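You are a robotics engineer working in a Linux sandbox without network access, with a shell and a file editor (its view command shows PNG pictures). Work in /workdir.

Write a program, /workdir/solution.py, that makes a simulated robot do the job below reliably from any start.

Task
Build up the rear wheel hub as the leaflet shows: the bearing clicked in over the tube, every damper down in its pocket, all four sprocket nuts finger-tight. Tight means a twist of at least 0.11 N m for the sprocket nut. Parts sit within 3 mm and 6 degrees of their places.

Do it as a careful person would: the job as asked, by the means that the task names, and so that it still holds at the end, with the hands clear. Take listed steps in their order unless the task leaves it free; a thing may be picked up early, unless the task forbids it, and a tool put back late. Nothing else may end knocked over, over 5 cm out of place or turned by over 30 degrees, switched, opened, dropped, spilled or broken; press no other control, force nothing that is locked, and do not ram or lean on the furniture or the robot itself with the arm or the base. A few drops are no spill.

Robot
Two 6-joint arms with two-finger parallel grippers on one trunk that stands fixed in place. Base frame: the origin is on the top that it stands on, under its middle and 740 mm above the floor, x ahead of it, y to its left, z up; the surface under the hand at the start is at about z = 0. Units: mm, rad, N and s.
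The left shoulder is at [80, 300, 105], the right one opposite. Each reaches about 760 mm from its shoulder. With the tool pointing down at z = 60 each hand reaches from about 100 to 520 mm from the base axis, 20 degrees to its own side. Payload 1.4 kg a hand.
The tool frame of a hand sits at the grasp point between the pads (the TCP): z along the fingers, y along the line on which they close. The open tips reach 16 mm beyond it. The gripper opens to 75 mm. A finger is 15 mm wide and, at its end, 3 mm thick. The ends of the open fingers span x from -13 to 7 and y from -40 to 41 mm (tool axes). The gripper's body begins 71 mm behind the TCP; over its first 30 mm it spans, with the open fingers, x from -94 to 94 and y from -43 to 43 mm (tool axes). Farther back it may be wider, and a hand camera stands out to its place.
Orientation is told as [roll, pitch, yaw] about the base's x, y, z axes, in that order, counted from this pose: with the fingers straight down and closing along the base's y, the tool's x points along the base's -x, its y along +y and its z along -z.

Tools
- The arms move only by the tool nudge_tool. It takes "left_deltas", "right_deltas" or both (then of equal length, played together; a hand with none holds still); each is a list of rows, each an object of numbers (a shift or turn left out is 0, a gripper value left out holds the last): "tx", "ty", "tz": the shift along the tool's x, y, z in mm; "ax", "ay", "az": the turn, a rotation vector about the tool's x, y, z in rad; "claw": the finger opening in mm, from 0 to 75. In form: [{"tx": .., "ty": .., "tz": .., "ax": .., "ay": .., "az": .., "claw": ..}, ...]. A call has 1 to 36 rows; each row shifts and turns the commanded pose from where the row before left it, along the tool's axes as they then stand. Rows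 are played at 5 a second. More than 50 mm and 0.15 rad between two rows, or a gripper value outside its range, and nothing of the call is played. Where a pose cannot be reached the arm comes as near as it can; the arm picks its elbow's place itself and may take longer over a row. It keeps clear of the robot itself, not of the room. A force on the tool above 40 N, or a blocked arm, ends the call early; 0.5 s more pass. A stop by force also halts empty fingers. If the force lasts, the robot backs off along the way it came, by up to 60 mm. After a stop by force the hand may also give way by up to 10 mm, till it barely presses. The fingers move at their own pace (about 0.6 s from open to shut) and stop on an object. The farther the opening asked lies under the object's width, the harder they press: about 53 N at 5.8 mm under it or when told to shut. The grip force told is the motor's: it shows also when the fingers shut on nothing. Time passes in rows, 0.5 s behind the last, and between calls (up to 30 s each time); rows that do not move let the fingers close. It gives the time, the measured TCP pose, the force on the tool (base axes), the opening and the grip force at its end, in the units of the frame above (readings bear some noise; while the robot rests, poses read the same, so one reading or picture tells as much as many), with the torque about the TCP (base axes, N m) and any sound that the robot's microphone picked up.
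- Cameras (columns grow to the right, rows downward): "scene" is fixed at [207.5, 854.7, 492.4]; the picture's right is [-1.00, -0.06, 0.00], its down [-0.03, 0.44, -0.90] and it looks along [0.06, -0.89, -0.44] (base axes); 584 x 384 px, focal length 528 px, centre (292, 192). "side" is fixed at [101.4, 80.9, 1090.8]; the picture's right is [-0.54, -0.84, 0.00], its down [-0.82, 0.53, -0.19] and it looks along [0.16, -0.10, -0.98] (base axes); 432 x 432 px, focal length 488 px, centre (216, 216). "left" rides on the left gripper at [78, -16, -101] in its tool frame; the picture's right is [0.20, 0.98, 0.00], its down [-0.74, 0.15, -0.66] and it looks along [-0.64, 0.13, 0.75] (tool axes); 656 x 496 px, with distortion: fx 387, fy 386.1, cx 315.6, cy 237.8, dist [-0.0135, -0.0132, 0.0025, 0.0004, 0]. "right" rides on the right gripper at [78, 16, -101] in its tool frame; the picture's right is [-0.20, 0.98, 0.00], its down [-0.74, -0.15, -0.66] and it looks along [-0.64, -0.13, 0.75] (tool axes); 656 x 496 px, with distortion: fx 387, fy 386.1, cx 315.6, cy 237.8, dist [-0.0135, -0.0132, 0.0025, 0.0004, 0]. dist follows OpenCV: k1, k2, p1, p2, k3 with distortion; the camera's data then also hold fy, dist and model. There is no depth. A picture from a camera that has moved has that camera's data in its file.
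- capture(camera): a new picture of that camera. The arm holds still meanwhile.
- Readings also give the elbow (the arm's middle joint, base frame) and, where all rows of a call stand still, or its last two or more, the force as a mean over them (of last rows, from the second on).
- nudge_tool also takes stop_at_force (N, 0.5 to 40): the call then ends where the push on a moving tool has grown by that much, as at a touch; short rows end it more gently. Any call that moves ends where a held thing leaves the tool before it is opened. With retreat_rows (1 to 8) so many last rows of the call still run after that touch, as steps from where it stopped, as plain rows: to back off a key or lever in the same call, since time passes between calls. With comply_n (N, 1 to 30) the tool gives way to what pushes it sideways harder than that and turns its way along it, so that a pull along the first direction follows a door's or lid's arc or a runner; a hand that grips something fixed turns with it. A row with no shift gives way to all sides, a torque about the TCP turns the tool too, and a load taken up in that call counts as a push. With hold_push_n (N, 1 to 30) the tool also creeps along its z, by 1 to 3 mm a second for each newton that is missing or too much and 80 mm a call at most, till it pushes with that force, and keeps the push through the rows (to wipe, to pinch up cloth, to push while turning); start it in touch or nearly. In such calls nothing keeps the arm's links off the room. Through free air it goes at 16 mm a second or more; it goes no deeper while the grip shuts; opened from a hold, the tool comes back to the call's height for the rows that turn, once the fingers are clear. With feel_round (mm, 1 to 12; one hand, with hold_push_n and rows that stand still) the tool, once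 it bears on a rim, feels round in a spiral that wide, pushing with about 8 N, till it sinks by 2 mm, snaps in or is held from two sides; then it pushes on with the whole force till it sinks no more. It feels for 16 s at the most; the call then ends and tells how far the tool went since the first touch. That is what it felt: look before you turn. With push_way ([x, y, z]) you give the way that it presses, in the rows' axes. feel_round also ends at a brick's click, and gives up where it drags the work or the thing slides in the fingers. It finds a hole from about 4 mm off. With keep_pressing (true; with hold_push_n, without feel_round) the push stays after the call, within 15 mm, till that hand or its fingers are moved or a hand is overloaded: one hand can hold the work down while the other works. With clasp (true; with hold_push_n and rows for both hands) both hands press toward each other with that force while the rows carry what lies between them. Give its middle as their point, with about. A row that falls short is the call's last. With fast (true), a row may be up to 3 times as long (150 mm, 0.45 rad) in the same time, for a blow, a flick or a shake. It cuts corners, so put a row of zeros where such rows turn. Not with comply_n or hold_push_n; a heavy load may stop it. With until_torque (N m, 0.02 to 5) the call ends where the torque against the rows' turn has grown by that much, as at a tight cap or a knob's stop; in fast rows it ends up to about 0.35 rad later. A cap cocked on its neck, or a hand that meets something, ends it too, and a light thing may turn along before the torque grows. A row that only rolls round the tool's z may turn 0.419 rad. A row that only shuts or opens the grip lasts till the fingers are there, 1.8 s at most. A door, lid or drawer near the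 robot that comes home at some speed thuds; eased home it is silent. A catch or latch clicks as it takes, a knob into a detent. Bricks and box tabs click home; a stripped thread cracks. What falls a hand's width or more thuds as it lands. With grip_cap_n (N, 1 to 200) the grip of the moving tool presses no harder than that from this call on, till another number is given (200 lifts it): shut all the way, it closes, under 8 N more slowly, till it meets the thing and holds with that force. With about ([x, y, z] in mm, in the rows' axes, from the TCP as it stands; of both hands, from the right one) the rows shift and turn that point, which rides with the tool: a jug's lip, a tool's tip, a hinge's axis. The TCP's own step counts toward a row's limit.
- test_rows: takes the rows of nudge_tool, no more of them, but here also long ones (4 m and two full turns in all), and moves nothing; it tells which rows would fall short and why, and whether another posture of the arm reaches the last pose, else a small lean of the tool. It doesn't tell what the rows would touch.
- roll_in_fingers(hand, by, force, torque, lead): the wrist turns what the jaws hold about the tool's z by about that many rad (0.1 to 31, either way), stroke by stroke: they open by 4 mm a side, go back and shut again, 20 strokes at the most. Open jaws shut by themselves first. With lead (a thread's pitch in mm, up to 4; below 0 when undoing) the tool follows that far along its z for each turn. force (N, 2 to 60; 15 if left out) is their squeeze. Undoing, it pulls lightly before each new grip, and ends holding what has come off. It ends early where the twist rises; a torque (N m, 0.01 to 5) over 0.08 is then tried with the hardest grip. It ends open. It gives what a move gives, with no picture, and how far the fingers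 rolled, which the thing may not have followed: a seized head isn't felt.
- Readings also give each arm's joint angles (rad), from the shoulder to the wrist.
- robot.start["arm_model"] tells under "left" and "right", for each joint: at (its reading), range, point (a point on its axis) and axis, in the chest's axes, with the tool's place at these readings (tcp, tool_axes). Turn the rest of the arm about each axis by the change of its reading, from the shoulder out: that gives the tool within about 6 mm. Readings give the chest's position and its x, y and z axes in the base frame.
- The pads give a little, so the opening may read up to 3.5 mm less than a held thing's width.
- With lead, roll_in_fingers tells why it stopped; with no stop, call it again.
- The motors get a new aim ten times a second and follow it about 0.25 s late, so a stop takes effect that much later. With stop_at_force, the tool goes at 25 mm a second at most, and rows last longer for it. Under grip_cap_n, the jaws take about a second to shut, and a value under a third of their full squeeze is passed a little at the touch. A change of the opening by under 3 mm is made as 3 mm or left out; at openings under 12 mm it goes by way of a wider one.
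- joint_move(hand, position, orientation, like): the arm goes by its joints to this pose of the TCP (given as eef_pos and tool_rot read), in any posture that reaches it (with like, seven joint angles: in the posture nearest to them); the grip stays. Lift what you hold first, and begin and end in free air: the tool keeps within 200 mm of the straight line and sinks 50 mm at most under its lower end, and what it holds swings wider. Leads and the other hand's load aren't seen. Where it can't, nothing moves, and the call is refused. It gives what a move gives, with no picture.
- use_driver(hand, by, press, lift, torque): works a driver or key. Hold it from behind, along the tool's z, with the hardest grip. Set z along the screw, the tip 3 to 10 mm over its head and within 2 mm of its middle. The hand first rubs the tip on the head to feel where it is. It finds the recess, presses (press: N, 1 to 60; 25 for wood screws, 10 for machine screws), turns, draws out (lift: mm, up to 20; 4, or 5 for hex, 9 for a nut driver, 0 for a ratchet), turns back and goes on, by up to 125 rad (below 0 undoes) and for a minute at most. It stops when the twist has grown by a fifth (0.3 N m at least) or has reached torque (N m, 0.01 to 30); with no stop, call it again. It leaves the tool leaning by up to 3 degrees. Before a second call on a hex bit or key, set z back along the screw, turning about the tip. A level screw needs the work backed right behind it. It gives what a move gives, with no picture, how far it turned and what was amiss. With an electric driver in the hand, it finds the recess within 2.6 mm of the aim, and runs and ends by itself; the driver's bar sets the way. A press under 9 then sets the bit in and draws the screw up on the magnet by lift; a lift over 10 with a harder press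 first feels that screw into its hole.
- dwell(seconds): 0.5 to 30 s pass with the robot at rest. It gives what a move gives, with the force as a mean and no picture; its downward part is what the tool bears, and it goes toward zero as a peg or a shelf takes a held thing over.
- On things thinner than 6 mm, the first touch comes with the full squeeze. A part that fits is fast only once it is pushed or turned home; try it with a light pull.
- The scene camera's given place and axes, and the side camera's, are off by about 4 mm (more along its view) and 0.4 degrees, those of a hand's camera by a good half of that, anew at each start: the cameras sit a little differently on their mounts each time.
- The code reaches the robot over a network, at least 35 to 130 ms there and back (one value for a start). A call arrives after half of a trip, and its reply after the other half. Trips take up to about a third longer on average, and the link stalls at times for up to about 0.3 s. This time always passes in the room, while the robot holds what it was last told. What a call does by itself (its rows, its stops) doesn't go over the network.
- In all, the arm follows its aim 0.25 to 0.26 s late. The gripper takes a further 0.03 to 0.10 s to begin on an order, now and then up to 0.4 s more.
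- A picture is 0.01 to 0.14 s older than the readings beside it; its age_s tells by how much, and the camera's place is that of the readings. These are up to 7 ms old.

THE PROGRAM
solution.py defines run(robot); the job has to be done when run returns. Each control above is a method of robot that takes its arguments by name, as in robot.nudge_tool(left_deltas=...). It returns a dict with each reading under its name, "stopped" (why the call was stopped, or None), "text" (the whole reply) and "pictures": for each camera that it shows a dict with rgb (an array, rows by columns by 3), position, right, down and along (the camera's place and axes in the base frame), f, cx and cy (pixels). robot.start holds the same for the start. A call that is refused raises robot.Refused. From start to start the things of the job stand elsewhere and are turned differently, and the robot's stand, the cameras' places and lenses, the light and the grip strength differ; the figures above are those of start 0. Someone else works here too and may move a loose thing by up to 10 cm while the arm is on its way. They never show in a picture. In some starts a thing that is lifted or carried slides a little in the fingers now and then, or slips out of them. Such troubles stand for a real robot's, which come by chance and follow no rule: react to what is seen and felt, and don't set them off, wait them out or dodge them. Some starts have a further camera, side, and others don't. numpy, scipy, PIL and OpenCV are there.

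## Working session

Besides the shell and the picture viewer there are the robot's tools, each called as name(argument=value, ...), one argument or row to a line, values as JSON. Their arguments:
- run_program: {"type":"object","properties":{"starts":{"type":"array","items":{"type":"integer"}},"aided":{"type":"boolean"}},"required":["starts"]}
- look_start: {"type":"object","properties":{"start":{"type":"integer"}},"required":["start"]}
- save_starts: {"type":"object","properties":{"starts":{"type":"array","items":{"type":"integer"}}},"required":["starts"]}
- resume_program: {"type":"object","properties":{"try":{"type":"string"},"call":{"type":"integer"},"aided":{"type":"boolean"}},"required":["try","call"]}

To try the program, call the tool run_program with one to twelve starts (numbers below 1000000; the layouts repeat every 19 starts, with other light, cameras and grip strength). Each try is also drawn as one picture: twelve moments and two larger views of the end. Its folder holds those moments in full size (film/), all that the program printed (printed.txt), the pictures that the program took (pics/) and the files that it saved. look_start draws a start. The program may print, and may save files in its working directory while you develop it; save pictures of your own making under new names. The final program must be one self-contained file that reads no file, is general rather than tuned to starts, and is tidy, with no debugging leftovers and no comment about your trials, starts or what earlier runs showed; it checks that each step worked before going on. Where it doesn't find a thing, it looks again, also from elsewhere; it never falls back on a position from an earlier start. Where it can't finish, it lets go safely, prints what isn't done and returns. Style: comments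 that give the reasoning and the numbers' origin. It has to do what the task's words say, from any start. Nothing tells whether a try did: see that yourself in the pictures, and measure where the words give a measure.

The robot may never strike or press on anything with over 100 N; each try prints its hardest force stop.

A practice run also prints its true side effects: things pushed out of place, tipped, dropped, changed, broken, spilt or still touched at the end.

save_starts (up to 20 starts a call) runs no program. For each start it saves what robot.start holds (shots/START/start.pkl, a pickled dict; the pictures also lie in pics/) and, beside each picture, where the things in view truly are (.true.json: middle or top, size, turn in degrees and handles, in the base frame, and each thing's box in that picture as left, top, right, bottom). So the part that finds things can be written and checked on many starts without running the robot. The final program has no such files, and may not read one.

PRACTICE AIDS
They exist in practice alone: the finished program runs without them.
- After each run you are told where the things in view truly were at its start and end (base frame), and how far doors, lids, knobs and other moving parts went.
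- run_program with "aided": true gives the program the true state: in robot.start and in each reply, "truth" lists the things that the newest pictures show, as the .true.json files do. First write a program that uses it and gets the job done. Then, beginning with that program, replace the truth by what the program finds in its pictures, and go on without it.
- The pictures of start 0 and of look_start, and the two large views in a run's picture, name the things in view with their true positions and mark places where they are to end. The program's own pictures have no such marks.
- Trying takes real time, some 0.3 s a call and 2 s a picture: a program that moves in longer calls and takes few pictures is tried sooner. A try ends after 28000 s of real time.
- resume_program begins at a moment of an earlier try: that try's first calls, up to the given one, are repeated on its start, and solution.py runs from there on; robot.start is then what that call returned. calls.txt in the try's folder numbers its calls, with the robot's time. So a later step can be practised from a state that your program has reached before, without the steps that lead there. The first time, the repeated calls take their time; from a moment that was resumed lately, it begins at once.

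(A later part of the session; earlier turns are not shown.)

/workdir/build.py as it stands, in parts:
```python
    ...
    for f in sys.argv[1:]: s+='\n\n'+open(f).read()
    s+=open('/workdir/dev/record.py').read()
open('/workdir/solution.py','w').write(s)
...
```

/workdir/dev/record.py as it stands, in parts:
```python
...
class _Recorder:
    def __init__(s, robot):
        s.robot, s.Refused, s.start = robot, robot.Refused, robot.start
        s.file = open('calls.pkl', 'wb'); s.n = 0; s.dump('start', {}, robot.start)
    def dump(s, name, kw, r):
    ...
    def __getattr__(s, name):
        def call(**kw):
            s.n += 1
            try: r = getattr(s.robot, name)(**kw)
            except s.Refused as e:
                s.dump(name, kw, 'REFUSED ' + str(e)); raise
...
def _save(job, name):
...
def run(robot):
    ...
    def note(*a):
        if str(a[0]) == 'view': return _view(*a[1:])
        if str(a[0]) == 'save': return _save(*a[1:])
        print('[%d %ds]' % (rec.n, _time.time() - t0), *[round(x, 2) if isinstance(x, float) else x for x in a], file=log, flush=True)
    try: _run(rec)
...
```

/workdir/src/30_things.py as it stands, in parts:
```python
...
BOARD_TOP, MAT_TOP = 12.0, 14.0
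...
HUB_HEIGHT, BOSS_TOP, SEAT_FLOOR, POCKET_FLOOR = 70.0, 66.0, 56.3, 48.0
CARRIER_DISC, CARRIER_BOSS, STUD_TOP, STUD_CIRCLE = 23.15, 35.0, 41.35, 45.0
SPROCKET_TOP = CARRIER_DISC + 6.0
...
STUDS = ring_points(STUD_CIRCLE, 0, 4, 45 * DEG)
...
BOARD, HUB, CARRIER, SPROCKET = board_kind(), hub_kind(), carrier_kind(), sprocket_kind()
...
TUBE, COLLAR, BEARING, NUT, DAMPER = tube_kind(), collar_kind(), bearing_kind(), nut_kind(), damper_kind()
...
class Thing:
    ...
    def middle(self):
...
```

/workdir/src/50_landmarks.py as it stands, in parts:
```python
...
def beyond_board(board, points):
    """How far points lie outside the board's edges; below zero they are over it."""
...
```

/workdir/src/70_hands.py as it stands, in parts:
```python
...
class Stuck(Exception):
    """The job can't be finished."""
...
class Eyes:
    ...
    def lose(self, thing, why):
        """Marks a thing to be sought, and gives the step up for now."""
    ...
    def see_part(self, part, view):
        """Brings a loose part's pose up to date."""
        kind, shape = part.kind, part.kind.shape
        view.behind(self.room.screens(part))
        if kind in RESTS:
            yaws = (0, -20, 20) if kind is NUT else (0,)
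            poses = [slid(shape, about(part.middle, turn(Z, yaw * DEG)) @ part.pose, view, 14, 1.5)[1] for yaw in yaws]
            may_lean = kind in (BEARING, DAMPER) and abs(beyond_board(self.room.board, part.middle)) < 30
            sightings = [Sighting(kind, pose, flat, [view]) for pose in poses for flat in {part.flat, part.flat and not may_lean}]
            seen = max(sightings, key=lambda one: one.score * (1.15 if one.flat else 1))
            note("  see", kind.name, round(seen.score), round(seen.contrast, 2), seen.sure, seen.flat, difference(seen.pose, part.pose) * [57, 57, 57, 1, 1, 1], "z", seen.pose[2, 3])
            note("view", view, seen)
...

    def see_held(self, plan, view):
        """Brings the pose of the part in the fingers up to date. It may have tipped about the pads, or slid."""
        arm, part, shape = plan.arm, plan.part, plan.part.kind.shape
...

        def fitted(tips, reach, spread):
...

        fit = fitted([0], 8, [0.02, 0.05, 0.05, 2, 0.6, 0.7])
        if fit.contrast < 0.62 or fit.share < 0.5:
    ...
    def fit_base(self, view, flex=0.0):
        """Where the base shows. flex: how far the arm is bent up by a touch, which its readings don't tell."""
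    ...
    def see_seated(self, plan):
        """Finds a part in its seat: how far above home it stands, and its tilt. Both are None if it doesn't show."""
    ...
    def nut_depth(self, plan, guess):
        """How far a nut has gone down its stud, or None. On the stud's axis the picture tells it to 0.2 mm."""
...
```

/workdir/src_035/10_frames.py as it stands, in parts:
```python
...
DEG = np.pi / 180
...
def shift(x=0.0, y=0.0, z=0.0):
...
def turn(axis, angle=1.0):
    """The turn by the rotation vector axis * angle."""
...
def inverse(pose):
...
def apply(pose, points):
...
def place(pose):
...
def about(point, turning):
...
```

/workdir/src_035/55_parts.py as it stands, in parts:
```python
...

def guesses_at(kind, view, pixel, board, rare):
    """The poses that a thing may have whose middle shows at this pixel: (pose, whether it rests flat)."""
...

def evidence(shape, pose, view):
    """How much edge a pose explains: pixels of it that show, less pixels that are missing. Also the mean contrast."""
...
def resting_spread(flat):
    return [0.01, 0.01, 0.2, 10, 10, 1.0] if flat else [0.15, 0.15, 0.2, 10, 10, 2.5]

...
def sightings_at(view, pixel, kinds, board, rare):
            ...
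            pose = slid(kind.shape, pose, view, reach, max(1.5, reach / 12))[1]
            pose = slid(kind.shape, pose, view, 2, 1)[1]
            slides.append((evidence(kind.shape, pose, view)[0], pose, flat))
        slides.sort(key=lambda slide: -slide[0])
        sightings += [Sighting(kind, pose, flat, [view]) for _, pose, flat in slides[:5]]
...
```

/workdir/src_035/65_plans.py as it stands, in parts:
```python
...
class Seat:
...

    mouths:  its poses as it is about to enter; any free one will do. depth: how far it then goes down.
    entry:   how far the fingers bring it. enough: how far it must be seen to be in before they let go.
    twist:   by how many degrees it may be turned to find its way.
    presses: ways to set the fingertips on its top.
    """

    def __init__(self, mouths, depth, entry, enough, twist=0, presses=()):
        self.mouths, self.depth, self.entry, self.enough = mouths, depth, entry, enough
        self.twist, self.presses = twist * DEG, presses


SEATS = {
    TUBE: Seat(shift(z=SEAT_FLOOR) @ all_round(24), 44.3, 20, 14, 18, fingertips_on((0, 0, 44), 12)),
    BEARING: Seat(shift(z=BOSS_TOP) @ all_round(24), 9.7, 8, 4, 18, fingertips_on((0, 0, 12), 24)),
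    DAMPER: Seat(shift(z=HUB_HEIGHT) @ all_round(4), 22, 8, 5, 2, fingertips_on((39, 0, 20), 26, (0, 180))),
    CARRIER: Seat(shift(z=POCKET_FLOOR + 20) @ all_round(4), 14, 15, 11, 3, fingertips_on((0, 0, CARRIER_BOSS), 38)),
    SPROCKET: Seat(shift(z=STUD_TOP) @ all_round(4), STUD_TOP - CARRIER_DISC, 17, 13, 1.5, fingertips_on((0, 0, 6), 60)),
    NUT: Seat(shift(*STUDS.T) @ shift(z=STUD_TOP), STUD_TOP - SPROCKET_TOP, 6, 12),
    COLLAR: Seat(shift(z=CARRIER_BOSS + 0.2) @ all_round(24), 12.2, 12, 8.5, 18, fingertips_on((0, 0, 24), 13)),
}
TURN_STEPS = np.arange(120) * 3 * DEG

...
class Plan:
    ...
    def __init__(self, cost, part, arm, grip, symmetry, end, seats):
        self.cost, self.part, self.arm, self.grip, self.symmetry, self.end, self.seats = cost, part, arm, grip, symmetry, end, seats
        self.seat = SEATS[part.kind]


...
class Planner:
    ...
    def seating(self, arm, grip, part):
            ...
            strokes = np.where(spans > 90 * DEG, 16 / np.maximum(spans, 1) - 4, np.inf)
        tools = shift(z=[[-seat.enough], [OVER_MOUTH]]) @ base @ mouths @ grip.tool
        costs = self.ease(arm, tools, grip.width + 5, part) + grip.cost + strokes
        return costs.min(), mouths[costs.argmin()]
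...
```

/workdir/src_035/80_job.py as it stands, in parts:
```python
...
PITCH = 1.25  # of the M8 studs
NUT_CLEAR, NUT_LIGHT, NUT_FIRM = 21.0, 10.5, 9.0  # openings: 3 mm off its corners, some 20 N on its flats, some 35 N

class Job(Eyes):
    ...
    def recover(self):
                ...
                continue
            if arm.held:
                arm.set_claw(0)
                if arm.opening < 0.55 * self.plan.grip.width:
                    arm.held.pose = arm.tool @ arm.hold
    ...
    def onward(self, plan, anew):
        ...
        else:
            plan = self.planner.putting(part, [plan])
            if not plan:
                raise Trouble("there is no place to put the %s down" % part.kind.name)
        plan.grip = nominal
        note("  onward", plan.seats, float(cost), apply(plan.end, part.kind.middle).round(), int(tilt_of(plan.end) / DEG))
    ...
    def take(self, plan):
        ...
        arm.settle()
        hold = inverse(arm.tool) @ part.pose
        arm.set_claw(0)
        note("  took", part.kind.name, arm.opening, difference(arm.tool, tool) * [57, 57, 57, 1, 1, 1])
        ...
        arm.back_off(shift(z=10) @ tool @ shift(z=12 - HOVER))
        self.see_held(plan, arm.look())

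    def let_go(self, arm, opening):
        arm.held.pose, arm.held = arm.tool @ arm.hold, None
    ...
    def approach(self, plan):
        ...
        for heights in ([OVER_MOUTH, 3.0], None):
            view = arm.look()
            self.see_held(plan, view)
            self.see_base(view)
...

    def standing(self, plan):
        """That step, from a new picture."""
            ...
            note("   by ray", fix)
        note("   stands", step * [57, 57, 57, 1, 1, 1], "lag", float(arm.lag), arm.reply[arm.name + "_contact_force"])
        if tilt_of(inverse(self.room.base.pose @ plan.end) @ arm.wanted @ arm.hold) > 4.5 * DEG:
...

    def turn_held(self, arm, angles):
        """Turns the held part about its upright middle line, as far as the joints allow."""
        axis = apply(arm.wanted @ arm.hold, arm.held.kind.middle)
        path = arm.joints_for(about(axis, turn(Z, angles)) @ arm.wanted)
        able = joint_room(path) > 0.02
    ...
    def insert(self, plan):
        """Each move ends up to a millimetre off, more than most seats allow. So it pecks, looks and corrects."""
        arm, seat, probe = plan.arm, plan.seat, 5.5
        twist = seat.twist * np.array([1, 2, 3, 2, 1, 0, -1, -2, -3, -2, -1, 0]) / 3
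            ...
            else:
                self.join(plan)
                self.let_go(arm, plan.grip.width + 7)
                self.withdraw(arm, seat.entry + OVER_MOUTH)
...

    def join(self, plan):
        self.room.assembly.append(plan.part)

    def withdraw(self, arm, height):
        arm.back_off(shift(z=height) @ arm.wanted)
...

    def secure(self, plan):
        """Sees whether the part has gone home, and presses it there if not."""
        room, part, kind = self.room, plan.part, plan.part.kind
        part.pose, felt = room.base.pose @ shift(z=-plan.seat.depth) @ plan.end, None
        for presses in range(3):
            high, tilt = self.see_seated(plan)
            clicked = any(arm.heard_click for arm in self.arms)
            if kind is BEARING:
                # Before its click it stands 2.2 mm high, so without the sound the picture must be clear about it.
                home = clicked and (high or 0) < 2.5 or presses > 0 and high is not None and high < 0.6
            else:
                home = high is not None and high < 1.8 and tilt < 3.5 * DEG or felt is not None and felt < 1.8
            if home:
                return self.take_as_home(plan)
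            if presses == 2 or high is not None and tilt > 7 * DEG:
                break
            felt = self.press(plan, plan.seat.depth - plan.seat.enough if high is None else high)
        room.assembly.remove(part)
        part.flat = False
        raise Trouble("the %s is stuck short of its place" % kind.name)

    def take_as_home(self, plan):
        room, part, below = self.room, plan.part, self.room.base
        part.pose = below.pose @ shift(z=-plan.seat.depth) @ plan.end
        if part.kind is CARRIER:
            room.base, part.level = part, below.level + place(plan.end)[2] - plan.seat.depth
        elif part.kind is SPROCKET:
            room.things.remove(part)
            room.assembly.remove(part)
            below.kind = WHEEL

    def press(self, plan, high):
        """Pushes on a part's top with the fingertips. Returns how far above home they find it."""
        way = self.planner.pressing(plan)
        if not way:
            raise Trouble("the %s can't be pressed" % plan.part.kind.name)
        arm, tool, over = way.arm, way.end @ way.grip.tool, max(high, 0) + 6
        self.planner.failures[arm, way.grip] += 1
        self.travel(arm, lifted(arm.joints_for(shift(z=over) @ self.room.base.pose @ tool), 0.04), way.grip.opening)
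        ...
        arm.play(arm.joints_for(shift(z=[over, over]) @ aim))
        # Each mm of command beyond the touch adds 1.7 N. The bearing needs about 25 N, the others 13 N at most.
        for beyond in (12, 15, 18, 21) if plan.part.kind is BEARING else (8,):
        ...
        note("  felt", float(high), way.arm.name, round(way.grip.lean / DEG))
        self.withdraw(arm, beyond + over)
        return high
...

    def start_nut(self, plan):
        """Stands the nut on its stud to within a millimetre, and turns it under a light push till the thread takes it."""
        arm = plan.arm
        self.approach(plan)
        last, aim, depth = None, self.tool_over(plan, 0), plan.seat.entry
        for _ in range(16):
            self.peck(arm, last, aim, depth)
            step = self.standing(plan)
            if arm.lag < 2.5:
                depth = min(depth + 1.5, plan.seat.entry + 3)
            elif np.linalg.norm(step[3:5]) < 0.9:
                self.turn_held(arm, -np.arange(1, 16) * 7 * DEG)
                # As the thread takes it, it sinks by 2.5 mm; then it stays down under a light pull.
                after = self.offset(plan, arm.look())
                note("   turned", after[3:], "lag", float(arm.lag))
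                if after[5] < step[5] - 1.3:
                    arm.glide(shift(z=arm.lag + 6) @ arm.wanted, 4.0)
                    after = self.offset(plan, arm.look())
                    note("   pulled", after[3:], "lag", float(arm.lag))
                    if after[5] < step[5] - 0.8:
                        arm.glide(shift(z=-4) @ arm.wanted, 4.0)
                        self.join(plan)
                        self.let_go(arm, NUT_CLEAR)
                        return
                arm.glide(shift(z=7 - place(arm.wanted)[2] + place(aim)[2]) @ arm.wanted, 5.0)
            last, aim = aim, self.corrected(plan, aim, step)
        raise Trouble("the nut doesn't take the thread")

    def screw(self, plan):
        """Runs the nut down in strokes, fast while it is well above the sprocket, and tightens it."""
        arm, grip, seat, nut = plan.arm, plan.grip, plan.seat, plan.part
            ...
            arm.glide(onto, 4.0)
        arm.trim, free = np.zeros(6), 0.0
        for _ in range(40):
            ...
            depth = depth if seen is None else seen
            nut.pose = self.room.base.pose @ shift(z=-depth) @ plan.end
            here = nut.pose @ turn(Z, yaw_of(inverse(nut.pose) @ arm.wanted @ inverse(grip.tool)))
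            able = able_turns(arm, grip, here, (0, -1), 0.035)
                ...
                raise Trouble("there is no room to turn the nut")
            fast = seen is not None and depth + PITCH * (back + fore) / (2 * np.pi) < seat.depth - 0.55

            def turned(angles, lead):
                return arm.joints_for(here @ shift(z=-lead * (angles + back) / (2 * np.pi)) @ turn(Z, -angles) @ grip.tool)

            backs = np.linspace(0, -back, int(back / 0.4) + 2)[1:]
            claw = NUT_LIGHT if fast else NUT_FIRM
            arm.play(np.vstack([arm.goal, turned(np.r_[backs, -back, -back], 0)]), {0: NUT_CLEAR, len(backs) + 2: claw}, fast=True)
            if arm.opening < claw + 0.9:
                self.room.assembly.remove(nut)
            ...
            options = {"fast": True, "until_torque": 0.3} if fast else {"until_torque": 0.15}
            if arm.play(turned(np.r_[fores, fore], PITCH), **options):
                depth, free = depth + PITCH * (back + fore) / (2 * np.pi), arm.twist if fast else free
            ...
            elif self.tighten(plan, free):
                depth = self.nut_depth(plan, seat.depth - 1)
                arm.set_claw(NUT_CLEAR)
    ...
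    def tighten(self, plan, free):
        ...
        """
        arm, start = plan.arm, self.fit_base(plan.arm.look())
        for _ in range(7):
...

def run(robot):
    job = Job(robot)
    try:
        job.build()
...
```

```bash
cd /workdir; python3 - <<'EOF'
import re
p='src/55_parts.py'; s=open(p).read()
old=s[s.index('def guesses_at('):s.index('def evidence(')]
new='''def on_levels(kind, pose, view, board):
    """Where on its line of sight a thing that lies flat can rest: on the board, or on the table beside it."""
    ray, lowest = apply(pose, kind.middle) - place(view.pose), apply(pose, kind.points)[:, 2].min()
    above, beside = (shift(*ray * (level - lowest) / ray[2]) @ pose for level in (BOARD_TOP, 0.0))
    # Where the board's edge runs is known to 3 mm.
    borne, clear = beyond_board(board, apply(above, kind.middle)) < 3, beyond_board(board, apply(beside, kind.points)).min() > -3
    return [there for there, can in ((above, borne), (beside, clear)) if can]


def guesses_at(kind, view, pixel, board, rare):
    """The poses that a thing may have whose middle shows at this pixel: (pose, whether it rests flat)."""
    inside, outward = over_board(board, view.on_level(pixel, 15)[0])
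    rests = RESTS[kind][:1] if kind in (BEARING, DAMPER) and not rare else RESTS[kind]
    guesses = [(turn(Z, yaw * DEG) @ rest, BOARD_TOP * (inside > 0), True) for rest, yaws in rests for yaw in yaws]
    if kind in (BEARING, DAMPER) and -32 < inside < 6:
        leans = [turn(np.cross(Z, outward), lean * DEG) for lean in (20, 35, 50)]
        guesses += [(lean @ turn(Z, yaw * DEG), 0.0, False) for lean in leans for yaw in RESTS[kind][0][1]]
    for attitude, level, flat in guesses:
        height = apply(set_on(kind, attitude, 0, 0, level), kind.middle)[2]
        yield set_on(kind, attitude, *view.on_level(pixel, height)[0, :2], level), flat


'''
s=s.replace(old,new)
s=s.replace('''            pose = slid(kind.shape, pose, view, 2, 1)[1]
            slides.append((evidence(kind.shape, pose, view)[0], pose, flat))
''','''            for there in on_levels(kind, pose, view, board) if flat else [pose]:
                there = slid(kind.shape, there, view, 2, 1)[1]
                slides.append((evidence(kind.shape, there, view)[0], there, flat))
''')
s=s.replace("return [0.01, 0.01, 0.2, 10, 10, 1.0] if flat","return [0.01, 0.01, 0.2, 10, 10, 0.7] if flat")
open(p,'w').write(s)

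p='src/70_hands.py'; s=open(p).read()
old=s[s.index("            may_lean = kind in (BEARING, DAMPER)"):s.index('            note("  see", kind.name, round(seen.score)')]
new='''            rests = [there for pose in poses for there in on_levels(kind, pose, view, board)] if part.flat else []
            sightings = [Sighting(kind, pose, True, [view]) for pose in rests]
            if not rests or kind in (BEARING, DAMPER) and abs(beyond_board(board, part.middle)) < 30:
                sightings += [Sighting(kind, pose, False, [view]) for pose in poses]
            seen = max(sightings, key=lambda one: one.score * (1.15 if one.flat else 1))
'''
s=s.replace(old,new)
s=s.replace('''        kind, shape = part.kind, part.kind.shape
        view.behind(self.room.screens(part))
        if kind in RESTS:''','''        kind, shape, board = part.kind, part.kind.shape, self.room.board
        view.behind(self.room.screens(part))
        if kind in RESTS:''')
s=s.replace('''    def see_held(self, plan, view):
        """Brings the pose of the part in the fingers up to date. It may have tipped about the pads, or slid."""''','''    def see_held(self, plan, view, doubt=0.6):
        """Brings the pose of the part in the fingers up to date. It may have tipped about the pads, or slid.

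        doubt: 1 just after the grasp, and less later, or the picture's bias in distance would add up.
        """''')
s=s.replace("fit = fitted([0], 8, [0.02, 0.05, 0.05, 2, 0.6, 0.7])","fit = fitted([0], 8, [0.02, 0.05, 0.05, 2 * doubt, 0.55, 0.7 * doubt])")
open(p,'w').write(s)

p='src/65_plans.py'; s=open(p).read()
old=s[s.index("    mouths:  its poses as it is about"):s.index("TURN_STEPS = ")]
new='''    mouths:  its poses as it is about to enter; any free one will do. depth: how far it then goes down.
    stages:  how far the fingers are told to bring it, and how far it must then be seen to be in; step by step.
    twist:   by how many degrees it may be turned to find its way.
    presses: ways to set the fingertips on its top.
    """

    def __init__(self, mouths, depth, stages, twist=0, presses=()):
        self.mouths, self.depth, self.stages, self.twist, self.presses = mouths, depth, stages, twist * DEG, presses
        self.entry, self.enough = stages[-1]


SEATS = {
    TUBE: Seat(shift(z=SEAT_FLOOR) @ all_round(24), 44.3, [(9, 6), (20, 14)], 18, fingertips_on((0, 0, 44), 12)),
    BEARING: Seat(shift(z=BOSS_TOP) @ all_round(24), 9.7, [(8, 3)], 18, fingertips_on((0, 0, 12), 24)),
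    DAMPER: Seat(shift(z=HUB_HEIGHT) @ all_round(4), 22, [(8.5, 6)], 2, fingertips_on((39, 0, 20), 26, (0, 180))),
    CARRIER: Seat(shift(z=POCKET_FLOOR + 20) @ all_round(4), 14, [(6, 2.6), (15, 11)], 3, fingertips_on((0, 0, CARRIER_BOSS), 38)),
    SPROCKET: Seat(shift(z=STUD_TOP) @ all_round(4), STUD_TOP - CARRIER_DISC, [(6, 2.6), (17, 13)], 1.5, fingertips_on((0, 0, 6), 60)),
    NUT: Seat(shift(*STUDS.T) @ shift(z=STUD_TOP), STUD_TOP - SPROCKET_TOP, [(8.5, 2.4)]),
    COLLAR: Seat(shift(z=CARRIER_BOSS + 0.2) @ all_round(24), 12.2, [(8, 5), (12.5, 8.5)], 18, fingertips_on((0, 0, 24), 13)),
}
'''
s=s.replace(old,new)
s=s.replace('''        tools = shift(z=[[-seat.enough], [OVER_MOUTH]]) @ base @ mouths @ grip.tool
''','''        deepest = seat.depth if part.kind is NUT else seat.enough
        tools = shift(z=[[-deepest], [OVER_MOUTH]]) @ base @ mouths @ grip.tool
''')
open(p,'w').write(s)
EOF
grep -n "tighten\|stroke\|nut depth" runs/035_start47/log.txt | head -60 | cut -c1-200
```

```text
(no output)
```

```bash
cd /workdir; for s in 38 40 41 47 49; do echo == $s; grep -n "tighten\|turned\|pulled" runs/035_start$s/log.txt | head -24 | cut -c1-160; done
```

```text
== 38
== 40
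== 41
259:[316 988s]    turned [-1.12  0.4  -5.18] lag 5.55
261:[318 995s]    pulled [-1.41  0.68 -4.39] lag -1.82
291:[350 1274s]   tighten 0.16 free 0.05 along 0.54 12.3
293:[352 1279s]   tighten 0.21 free 0.05 along 0.6 12.5
295:[354 1286s]   tighten 0.2 free 0.05 along 0.84 12.5
297:[356 1292s]   tighten 0.23 free 0.05 along 1.03 12.6
299:[358 1297s]   tighten 0.25 free 0.05 along 0.93 12.9
301:[360 1303s]   tighten 0.23 free 0.05 along 0.93 13.2
303:[362 1310s]   tighten 0.23 free 0.05 along 1.2 13.4
309:[368 1332s]   tighten 0.21 free 0.05 along 0.23 12.5
311:[370 1339s]   tighten 0.21 free 0.05 along 0.53 12.6
313:[372 1345s]   tighten 0.21 free 0.05 along 0.5 12.9
315:[374 1351s]   tighten 0.23 free 0.05 along 0.45 13.3
317:[376 1356s]   tighten 0.19 free 0.05 along 0.38 13.4
319:[378 1361s]   tighten 0.29 free 0.05 along 0.53 13.6
321:[380 1368s]   tighten 0.13 free 0.05 along 0.57 13.9
327:[386 1388s]   tighten 0.21 free 0.05 along 0.15 12.5
329:[388 1395s]   tighten 0.2 free 0.05 along 0.14 12.7
331:[390 1400s]   tighten 0.2 free 0.05 along 0.28 13.0
333:[392 1406s]   tighten 0.23 free 0.05 along 0.33 13.2
335:[394 1413s]   tighten 0.18 free 0.05 along 0.26 13.4
337:[396 1418s]   tighten 0.18 free 0.05 along 0.4 13.7
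339:[398 1424s]   tighten 0.15 free 0.05 along 0.33 13.9
345:[404 1447s]   tighten 0.22 free 0.05 along 0.02 12.7
== 47
277:[319 1034s]    turned [-0.03  0.1  -5.38] lag 2.22
283:[324 1080s]    turned [ 0.27 -0.58 -5.53] lag 1.8
== 49
```

```bash
cd /workdir; sed -n 262,300p runs/035_start47/log.txt | cut -c1-190; echo; sed -n 245,292p runs/035_start41/log.txt | grep -v base | cut -c1-190
```

```text
[311 983s]   base wheel 0.77 131 [ 0.06 -0.22  1.11 -1.14  1.98 -1.64]
[311 983s]    by ray [ 0.01  0.03 -0.05]
[311 983s]    stands [ 1.07 -1.45 -0.68 -0.1  -1.79  0.  ] lag 6.81 [0.7, 2.3, 20.7]
[313 996s]   held nut 0.5 60 0.71 [-0.11  0.87  0.54  0.23 -0.23  0.32] 13.7
[313 996s]   base wheel 0.77 129 [ 0.25  0.2   1.2  -1.71  2.17 -4.78]
[313 996s]    by ray [ 0.51  2.01 -3.49]
[313 996s]    stands [-0.16 -1.08 -1.38 -0.9   1.36  0.  ] lag 7.6 [0.9, 5.2, 23.3]
[315 1006s]   held nut 0.54 49 0.67 [ 0.21 -0.14 -0.64 -0.27  0.21  0.09] 13.7
[315 1006s]   base wheel 0.79 131 [ 0.04 -0.14  1.17 -1.2   1.84 -1.66]
[315 1006s]    by ray [ 0.    0.01 -0.03]
[315 1006s]    stands [ 0.52 -0.95 -0.68  0.49  2.07  0.  ] lag 6.69 [-0.3, 5.0, 19.1]
[317 1017s]   held nut 0.68 69 0.8 [ 0.15  0.13 -0.95 -0.19  0.15  0.26] 13.7
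[317 1017s]   base wheel 0.76 131 [-0.06 -0.27  1.3  -1.36  1.8  -0.82]
[317 1017s]    stands [ 0.73 -1.16  0.23  0.67  0.24 -4.6 ] lag 2.95 [2.8, 1.3, 14.3]
[319 1034s]   base wheel 0.84 71 [ 0.   -0.01  1.59 -0.37  0.75 -0.96]
[319 1034s]    turned [-0.03  0.1  -5.38] lag 2.22
[322 1061s]   wide 0.47 33 0.61 -> 0.47 35 0.62
[322 1061s]   held nut 0.47 33 0.61 [ 0.31  0.22  0.16  0.39  0.1  -0.01] 12.1
[322 1061s]   base wheel 0.76 129 [ 0.22 -0.18  1.25 -1.28  2.   -0.66]
[322 1061s]    stands [ 0.32 -1.45  0.14  0.6   0.48 -4.97] lag 2.65 [2.4, 0.6, 13.2]
[324 1080s]   base wheel 0.81 65 [ 0.09 -0.03  1.37 -0.18  1.   -0.98]
[324 1080s]    turned [ 0.27 -0.58 -5.53] lag 1.8
[327 1108s]   held nut 0.52 38 0.64 [ 0.13  0.5  -0.47 -0.12 -0.07  0.01] 12.1
[327 1108s]   base wheel 0.78 133 [ 0.   -0.06  1.02 -2.03  1.64 -0.56]
[327 1108s]    stands [-0.08 -2.01  0.74  0.71  0.39 -5.2 ] lag 2.5 [3.0, 0.6, 13.8]
[329 1121s]   wide 0.42 27 0.58 -> 0.35 33 0.57
[329 1121s]   held nut 0.42 27 0.58 [ 0.2   0.93 -0.64  0.08  0.08  0.02] 12.1
[329 1121s]   base wheel 0.81 140 [ 0.1  -0.02  1.12 -2.4   1.54 -1.06]
[329 1121s]    by ray [-0.17 -0.65  1.1 ]
[329 1121s]    stands [-1.21 -1.66  1.16 -1.6  -0.38  0.  ] lag 6.18 [1.7, 3.9, 19.8]
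[331 1134s]   wide 0.47 35 0.62 -> 0.51 37 0.63
[331 1134s]   held nut 0.47 35 0.62 [ 0.12 -1.9  -0.05 -0.45 -0.02  0.05] 12.1
[331 1134s]   base wheel 0.8 140 [ 0.28 -0.08  1.13 -1.98  1.95 -1.69]
[331 1134s]    by ray [-0.05 -0.19  0.32]
[331 1134s]    stands [-0.4  -2.08  1.22 -2.25 -1.69  0.  ] lag 6.4 [0.8, 3.5, 20.1]
[333 1146s]   held nut 0.51 40 0.65 [-0.19 -0.18  0.49 -0.15  0.07  0.01] 12.1
[333 1146s]   base wheel 0.78 134 [ 0.25 -0.17  1.34 -1.98  1.86 -1.02]
[333 1146s]    by ray [-0.64 -2.52  4.3 ]
[333 1146s]    stands [ 0.1  -1.83  0.63 -0.23 -2.66  0.  ] lag 3.03 [0.6, 2.9, 13.4]

[308 943s]    stands [-2.84 -0.07 -1.57  0.89  1.03  0.  ] lag 8.47 [-0.3, 0.6, 21.7]
[310 951s]   held nut 0.74 70 0.84 [ 0.06 -0.03  0.24 -0.24  0.09  0.01] 13.7
[310 952s]    by ray [ 0.03  0.16 -0.19]
[310 952s]    stands [-2.13  0.56 -1.78  1.03  1.93  0.  ] lag 6.24 [1.0, -0.2, 16.1]
[312 960s]   held nut 0.72 69 0.83 [-0.03  0.   -0.19 -0.04  0.01  0.1 ] 13.7
[312 961s]    by ray [-0.63 -3.79  4.46]
[312 961s]    stands [-1.63  0.96 -1.36 -0.76 -3.96  0.  ] lag 2.62 [2.4, -2.6, 7.4]
[314 971s]   held nut 0.54 74 0.77 [ 0.23  0.93  0.46  0.36 -0.08  0.33] 13.7
[314 971s]    by ray [ 0.57  3.24 -3.94]
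[314 971s]    stands [-3.57  0.68 -2.09  0.06  0.72  0.  ] lag 9.32 [-0.8, 0.4, 22.0]
[316 988s]    turned [-1.12  0.4  -5.18] lag 5.55
[318 995s]    pulled [-1.41  0.68 -4.39] lag -1.82
[321 1002s]   nut depth 5.48 guess 4.05 0.72 0.78 20.6 0.03
[323 1022s]   stroke 114 123 True 14.0 0.07
[324 1024s]   nut depth 5.93 guess 6.3 0.76 0.82 14.0 0.07
[326 1048s]   stroke 237 0 True 14.0 0.04
[327 1050s]   nut depth 6.74 guess 6.75 0.65 0.83 14.0 0.04
[329 1069s]   stroke 237 0 True 12.3 0.05
[330 1071s]   nut depth 7.63 guess 7.56 0.78 0.83 12.3 0.05
[332 1091s]   stroke 237 0 True 12.5 0.02
[333 1092s]   nut depth 8.46 guess 8.45 0.72 0.82 12.5 0.02
[335 1111s]   stroke 237 0 True 12.5 0.01
[336 1112s]   nut depth 9.28 guess 9.28 0.75 0.84 12.5 0.01
[338 1133s]   stroke 237 0 True 12.5 0.06
[339 1135s]   nut depth 10.22 guess 10.1 0.77 0.83 12.5 0.06
[341 1156s]   stroke 237 0 True 12.5 0.05
[342 1158s]   nut depth 11.0 guess 11.04 0.76 0.8 12.5 0.05
[344 1212s]   stroke 237 0 False 12.2 0.06
[345 1214s]   nut depth 11.77 guess 11.82 0.77 0.8 12.2 0.06
[347 1267s]     > nudge_tool stopped in row 27 (left hand): the torque grew by the amount asked; the commanded pose is now the measured one
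[350 1274s]   tighten 0.16 free 0.05 along 0.54 12.3
```

```bash
cd /workdir; python3 - <<'EOF'
p='src/80_job.py'; s=open(p).read()
def swap(a,b,new):
    global s
    i=s.index(a); j=s.index(b,i); s=s[:i]+new+s[j:]
def rep(a,b):
    global s
    assert s.count(a)==1,(a,s.count(a)); s=s.replace(a,b)
rep('''NUT_CLEAR, NUT_LIGHT, NUT_FIRM = 21.0, 10.5, 9.0  # openings: 3 mm off its corners, some 20 N on its flats, some 35 N''',
    '''NUT_CLEAR, NUT_LIGHT = 21.0, 10.5  # openings: 3 mm off its corners, and some 20 N on its flats''')
rep('''            if arm.held:
                arm.set_claw(0)
                if arm.opening < 0.55''','''            if arm.held in self.room.assembly:
                # A nut that has been turned on its stud would take the carrier along.
                self.let_go(arm, NUT_CLEAR)
            elif arm.held:
                arm.set_claw(0)
                if arm.opening < 0.55''')
swap('''        else:
            plan = self.planner.putting(part, [plan])''','''        plan.grip = nominal''','''        else:
            plan.end, plan.seats = plan.origin, False  # back where it came from, unless there is a better place
            plan = self.planner.putting(part, [plan]) or plan
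            plan.origin = self.plan.origin
''')
rep('''        hold = inverse(arm.tool) @ part.pose
''','''        hold, plan.origin = inverse(arm.tool) @ part.pose, part.pose
''')
rep('''        self.see_held(plan, arm.look())

    def let_go''','''        self.see_held(plan, arm.look(), 1.0)

    def let_go''')
swap('''    def standing(self, plan):''','''        note("   stands"''','''    def standing(self, plan, least):
        """That step, from a new picture. least: how deep a part must seem to be to count as having entered."""
        arm, kind, view = plan.arm, plan.part.kind, plan.arm.look()
        self.see_held(plan, view)
        step = self.offset(plan, view)
        if arm.lag > 2 and kind in (TUBE, BEARING, COLLAR, NUT) and -step[5] < min(least, 8):
            # The picture tells a small part's distance to 2 mm only. But one that is held up stands on the mouth or its chamfer.
            ray = place(plan.part.pose) - place(view.pose)
            fix = ray / ray[2] * (np.clip(step[5], 0 if kind is NUT else -0.7, 0) - step[5])
            arm.hold, step[3:] = inverse(view.tool) @ shift(*fix) @ view.tool @ arm.hold, step[3:] + fix
            note("   by ray", fix)
''')
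rep('''    def turn_held(self, arm, angles):
        """Turns the held part about its upright middle line, as far as the joints allow."""
        axis = apply(arm.wanted @ arm.hold, arm.held.kind.middle)
        path = arm.joints_for(about(axis, turn(Z, angles)) @ arm.wanted)''','''    def turn_held(self, arm, angles, sink=0.0):
        """Turns the held part about its upright middle line, as far as the joints allow."""
        axis = apply(arm.wanted @ arm.hold, arm.held.kind.middle)
        path = arm.joints_for(shift(z=-sink) @ about(axis, turn(Z, angles)) @ arm.wanted)''')
swap('''        arm, seat, probe = plan.arm''','''            else:
                self.join(plan)''','''        arm, seat = plan.arm, plan.seat
        twist = seat.twist * np.array([1, 2, 3, 2, 1, 0, -1, -2, -3, -2, -1, 0]) / 3
        self.approach(plan)
        last, aim = None, self.tool_over(plan, 0)
        for _ in range(8):
            for stage, (depth, least) in enumerate(seat.stages):
                if stage:
                    arm.glide(shift(z=-depth) @ aim, 3.0)
                else:
                    self.peck(arm, last, aim, depth)
                step = self.standing(plan, least)
                if -step[5] < least and np.linalg.norm(step[3:5]) < 2.2:
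                    # Turned to and fro on a rim, a part rolls toward the hole's middle.
                    self.turn_held(arm, twist)
                    step = self.standing(plan, least)
                if -step[5] < least:
                    break
''')
rep('''                self.join(plan)
                self.let_go(arm, plan.grip.width + 7)''','''                self.room.assembly.append(plan.part)
                self.let_go(arm, plan.grip.width + 7)''')
rep('''    def join(self, plan):
        self.room.assembly.append(plan.part)

''','')
swap('''    def secure(self, plan):''','''    def take_as_home''','''    def secure(self, plan):
        """Makes sure that the part has gone home."""
        plan.part.pose = self.room.base.pose @ shift(z=-plan.seat.depth) @ plan.end
        # Black parts, and the tube deep in its bore, show too badly in their seats.
        (self.secure_by_feel if plan.part.kind in (TUBE, DAMPER, COLLAR) else self.secure_by_sight)(plan)
        self.take_as_home(plan)

    def secure_by_feel(self, plan):
        high = plan.seat.depth - plan.seat.enough
        for beyond in (8, 12, 15):
            high = self.press(plan, high, beyond)
            if high < -5:
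                self.room.assembly.remove(plan.part)
                self.lose(plan.part, "isn't in its seat")
            if high < 1.8:
                return
        raise Stuck("the %s is stuck short of its place" % plan.part.kind.name)

    def secure_by_sight(self, plan):
        part, felt = plan.part, None
        for presses in range(3):
            high, tilt = self.see_seated(plan)
            if part.kind is BEARING:
                # Before its click it stands 2.2 mm high, so without the sound the picture must be clear about it.
                clicked = any(arm.heard_click for arm in self.arms)
                home = clicked and (high or 0) < 2.5 or presses > 0 and high is not None and high < 0.6
            else:
                home = high is not None and high < 1.8 and tilt < 3.5 * DEG or felt is not None and abs(felt) < 1.8
            if home:
                return
            if presses == 2 or high is not None and tilt > 7 * DEG:
                break
            felt = self.press(plan, plan.seat.depth - plan.seat.enough if high is None else high, 21 if part.kind is BEARING else 8)
        self.room.assembly.remove(part)
        part.flat = False
        raise Trouble("the %s is stuck short of its place" % part.kind.name)

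''')
swap('''    def press(self, plan, high):''','''        way = self.planner.pressing''','''    def press(self, plan, high, beyond):
        """Pushes on a part's top with the fingertips. Returns how far above home they find it.

        high: how far above home it may stand. beyond: by how many mm the command may pass the tips; each adds 1.7 N.
        """
''')
swap('''        # Each mm of command beyond the touch''','''        view = arm.look()
        # The tips touch''','''        depth = min(beyond, 12) - max(high, 0)
        while True:
            arm.glide(shift(z=-depth) @ aim, 3.0)
            note("  press", float(depth), float(arm.lag), arm.reply[arm.name + "_contact_force"], arm.heard_click)
            if arm.heard_click or depth > beyond - 1 or arm.lag > beyond:
                break
            depth = min(depth + (3 if arm.lag > 4 else 8), beyond)
''')
rep("        self.withdraw(arm, beyond + over)","        self.withdraw(arm, depth + over)")
swap('''    def start_nut(self, plan):''','''    def screw(self, plan):''','''    def start_nut(self, plan):
        """Stands the nut on its stud, where it drops by 4 mm if it is well centred, and starts its thread."""
        arm, seat = plan.arm, plan.seat
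        self.approach(plan)
        last, aim = None, self.tool_over(plan, 0)
        for _ in range(14):
            self.peck(arm, last, aim, seat.entry)
            step = self.standing(plan, seat.enough)
            if (-step[5] > seat.enough or np.linalg.norm(step[3:5]) < 1.5) and self.thread_takes(plan):
                return self.let_go(arm, NUT_CLEAR)
            last, aim = aim, self.corrected(plan, aim, step)
        raise Trouble("the nut doesn't take the thread")

    def thread_takes(self, plan):
        """Turns the nut under a push of some 8 N, and tells whether it then stays down under a pull of 10 N."""
        arm = plan.arm
        self.room.assembly.append(plan.part)
        self.turn_held(arm, -np.arange(1, 16) * 7 * DEG, np.clip(5 - arm.lag, 0, 3))
        before = self.offset(plan, arm.look())
        note("   turned", before[3:], "lag", float(arm.lag))
        arm.glide(shift(z=arm.lag + 6) @ arm.wanted, 4.0)
        after = self.offset(plan, arm.look())
        note("   pulled", after[3:], "lag", float(arm.lag))
        if after[5] - before[5] < 1.8 and after[5] < -1.5:
            arm.glide(shift(z=-4) @ arm.wanted, 4.0)
            return True
        self.room.assembly.remove(plan.part)
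        return False

''')
swap('''        arm.trim, free = np.zeros(6), 0.0''','''            nut.pose = self.room.base.pose @ shift(z=-depth) @ plan.end
            here''','''        arm.trim, free, gain = np.zeros(6), 0.04, 0.0
        for _ in range(22):
            seen = self.nut_depth(plan, depth + gain)
            stalled = seen is not None and seen - depth < 0.3 * gain
            depth = depth + gain if seen is None else seen
''')
swap('''            fast = seen is not None and depth''','''
            def turned''','''            # A light grip that meets the seat slips over the nut's corners; only a full one can tighten it.
            fast = depth < seat.depth - 0.7 and not (gain and stalled)
''')
rep("            claw = NUT_LIGHT if fast else NUT_FIRM\n","")
rep("len(backs) + 2: claw}, fast=True)\n            if arm.opening < claw + 0.9:","len(backs) + 2: NUT_LIGHT * fast}, fast=True)\n            if arm.opening < (NUT_LIGHT + 0.6 if fast else 7):")
swap('''            if arm.play(turned(np.r_[fores, fore]''','''                depth = self.nut_depth(plan, seat.depth - 1)''','''            gain = PITCH * (back + fore) / (2 * np.pi)
            if arm.play(turned(np.r_[fores, fore], PITCH), **options):
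                free = min(arm.twist, 0.07) if fast else free
                note("  stroke", round(back / DEG), round(fore / DEG), fast, arm.opening, arm.twist)
            elif self.tighten(plan, free):
''')
swap('''        arm, start = plan.arm, self.fit_base''','''

def run(robot)''','''        arm, start, opening = plan.arm, self.fit_base(plan.arm.look()), plan.arm.opening
        for _ in range(7):
            axis = place(arm.wanted @ inverse(plan.grip.tool))
            path = arm.joints_for(about(axis, turn(Z, [-0.06, -0.06])) @ arm.wanted)
            if joint_room(path).min() < 0.0:
                return False
            arm.play(path)
            twist, along = arm.twist - free, -yaw_of(inverse(start) @ self.fit_base(arm.look()))
            note("  tighten", arm.twist, "free", free, "along", float(along / DEG), arm.opening)
            # A nut that forces the full grip apart, or drags the wheel round, won't take much more.
            if twist > 0.22 or twist > 0.14 and (arm.opening > opening + 0.6 or along > 3 * DEG):
                return True
            if along > 6 * DEG:
                break
        return False
''')
open(p,'w').write(s)
p='src/65_plans.py'; s=open(p).read()
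rep('''        self.seat = SEATS[part.kind]
''','''        self.seat, self.origin = SEATS[part.kind], None
''')
open(p,'w').write(s)
p='dev/record.py'; s=open(p).read()
rep('''        def call(**kw):
            s.n += 1
''','''        def call(**kw):
            if _time.time() - s.t0 > 4500 or s.troubles > 7: raise RuntimeError('watchdog')
            s.n += 1
''')
rep("s.n = 0; s.dump(","s.n = 0; s.t0, s.troubles = _time.time(), 0; s.dump(")
rep('''        if str(a[0]) == 'save': return _save(*a[1:])
''','''        if str(a[0]) == 'TROUBLE': rec.troubles += 1
        if str(a[0]) == 'save': rec.troubles = 0; return _save(*a[1:])
''')
open(p,'w').write(s)
EOF
python3 build.py; cat t20.py; cat t6.py
```

```text
from lib import *
import sys
def note(*a): pass
arms,room,L,parts=bench_for(sys.argv[1]); P=Planner(room,arms)
for part in parts:
    if tilt_of(part.pose)>1 and part.kind is NUT:
        print(part.middle,part.pose[:3,2],'beyond',beyond_board(room.board,part.middle),apply(part.pose,NUT.points)[:,2].min(), [(t.kind.name,t.middle.round()) for t in room.things if 0<np.linalg.norm(t.middle-part.middle)<90])
        turns=symmetries(NUT)
        for arm in arms:
            rows=[]
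            for g in ROUGH_GRIPS[NUT]:
                tools=part.pose@turns@g.tool; q=arm.joints_for(tools@shift(z=[[0],[-12],[-HOVER]])); jr=joint_room(q).min(0); gaps=room.clearance(arm,q,g.opening,[part])
                for k in range(6):
                    if tools[k,2,2]<-.34: rows.append((min(jr[k]*30,gaps[:,k].min()),round(g.lean/DEG),g.width,k,jr[k].round(2),gaps[:,k].round(1),round(180-tilt_of(tools[k])/DEG),tools[k,2,1].round(2)))
            for r in sorted(rows,key=lambda r:-r[0])[:4]: print(arm.name,*r[1:])
from lib import *
import sys
def note(*a): pass
import lib; lib.note=note
def show(p):
    if not p: return '-'
    part=p.part; T=part.pose@p.symmetry@p.grip.tool
    return '%s lean %d cost %.1f pick-tilt %d'%(p.arm.name[0],round(p.grip.lean/DEG),p.cost,180-tilt_of(T)/DEG)+('' if p.seats else ' -> %s tilt %d'%(apply(p.end,part.kind.middle).round(),tilt_of(p.end)/DEG))
for s in sys.argv[1:]:
    arms,room,L,parts=bench_for(s); J=Job.__new__(Job); J.room=room; J.arms=arms; J.planner=P=Planner(room,arms)
    print('==',s,int(s)%19,place(room.base.pose).round())
    for kind in ORDER:
        if not room.loose(kind): print('  no',kind.name); continue
        t=time.time(); d=cheapest(filter(None,map(P.direct,room.loose(kind)))); out=show(d); part=(d.part if d else room.loose(kind)[0]); at=(part.middle.round(),int(tilt_of(part.pose)/DEG))
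        for k in range(3):
            if d and d.cost<=11: break
            r=cheapest(filter(None,[d]+[P.relayed(p) for p in room.loose(kind)])); out+=' | relay '+show(r)
            if not r or r.seats: d=r; break
            part=r.part; part.pose=set_on(kind,turn(Z,yaw_of(r.end)) if tilt_of(r.end)<.9 else turn(rotvec(r.end)),*apply(r.end,kind.middle)[:2],apply(r.end,kind.points)[:,2].min())
            d=P.direct(part); out+=' | then '+show(d)
        if d and kind is not NUT: w=P.pressing(d); out+='   press '+('%s %d %.1f'%(w.arm.name[0],round(w.grip.lean/DEG),w.cost) if w else 'NONE')
        print('  ',kind.name,*at,out,'%.0fs'%(time.time()-t))
        if d: room.assembly.append(d.part); J.take_as_home(d)
        else: room.things.remove(part)
```

```bash
cd /workdir; python3 - <<'EOF'
p='src/80_job.py'; s=open(p).read()
def rep(a,b):
    global s
    assert s.count(a)==1,(a,s.count(a)); s=s.replace(a,b)
rep('''            def turned(angles, lead):
                return arm.joints_for(here @ shift(z=-lead * (angles + back) / (2 * np.pi)) @ turn(Z, -angles) @ grip.tool)
''','''            def turned(angles, lead, sink=0.0):
                return arm.joints_for(here @ shift(z=-sink - lead * (angles + back) / (2 * np.pi)) @ turn(Z, -angles) @ grip.tool)
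''')
rep("            stalled = seen is not None and seen - depth < 0.3 * gain\n","            stalled = gain > 0 and seen is not None and seen - depth < 0.3 * gain\n")
rep("and not (gain and stalled)","and not stalled")
rep('''            if arm.play(turned(np.r_[fores, fore], PITCH), **options):''','''            # One that stays at the top of its stud hasn't found the thread, and gets a push.
            if arm.play(turned(np.r_[fores, fore], PITCH, 4.0 * (stalled and depth < 7)), **options):''')
rep('''            plan = self.planner.putting(part, [plan]) or plan
''','''            self.planner.failures[arm, nominal] += self.plan.seats
            plan = self.planner.putting(part, [plan]) or plan
''')
open(p,'w').write(s)
EOF
python3 t20.py 25; python3 t20.py 29; python3 tr.py 2>/dev/null | grep -n "nut" | head -30 | cut -c1-250
```

```text
[505.03 -27.9    7.2 ] [ 0.96 -0.23 -0.18] beyond 15.802857739905562 -0.20614262271240058 []
left -120 12.8 5 0.67 [-4.   1.5 11.1] 34 -0.49
left -126 12.8 5 0.87 [-4.6 -2.7 -0.9] 38 -0.49
left -120 14.7 5 -0.18 [-1.8  3.3 22.3] 20 -0.0
left -126 14.7 5 0.35 [-5.9 -4.1  9.1] 26 -0.0
right -120 14.7 5 0.34 [-1.6  3.7 23.1] 20 -0.0
right -102 12.8 0 0.71 [-2.3  3.2 22.4] 29 0.49
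right -108 12.8 0 0.87 [-2.8  2.4 21.5] 30 0.49
right -114 12.8 0 1.01 [-3.4  1.3 20.3] 32 0.49
[ 201.44 -210.78    6.61] [-0.85  0.5  -0.18] beyond 9.636364574761956 -0.8031879519969429 [('collar', array([ 253., -142.,   26.])), ('damper', array([ 279., -226.,   19.]))]
left 60 14.7 2 0.86 [-2.6  5.9  4.4] 40 -0.0
left 66 14.7 2 0.7 [-2.8  6.  20.7] 34 -0.0
left 72 14.7 2 0.53 [-2.9  5.2 26.3] 28 -0.0
left 78 14.7 2 0.25 [-3.   4.4 28.8] 22 -0.0
right 54 14.7 2 0.07 [-2.4  5.6 26.3] 46 -0.0
right -60 14.7 5 0.43 [-2.5  3.3 10.5] 40 0.0
right 60 14.7 2 0.26 [-2.6  5.9 26. ] 40 -0.0
right 66 14.7 2 0.38 [-2.8  6.  25.9] 34 -0.0
[500.58 206.88   8.45] [ 0.98  0.03 -0.17] beyond 21.762348005352806 1.0364767526530514 []
left -114 14.7 5 0.54 [ 4.6 12.  33.3] 14 -0.0
left -108 14.7 5 0.34 [ 1.4  9.7 30.6] 8 -0.0
left -120 14.7 5 0.72 [-0.4  9.2 24.2] 20 -0.0
left -114 12.8 5 0.76 [-2.2  7.  21.4] 32 -0.49
right 114 12.8 3 -0.18 [-5.9  1.9  5.1] 32 -0.49
right 114 14.7 3 0.21 [-8.1 -5.8 -3.5] 58 -0.85
right 108 12.8 3 -0.18 [-8.2 -3.2 10.8] 30 -0.49
right 120 12.8 3 -0.02 [-10.4  -5.2  -5.9] 34 -0.49
```

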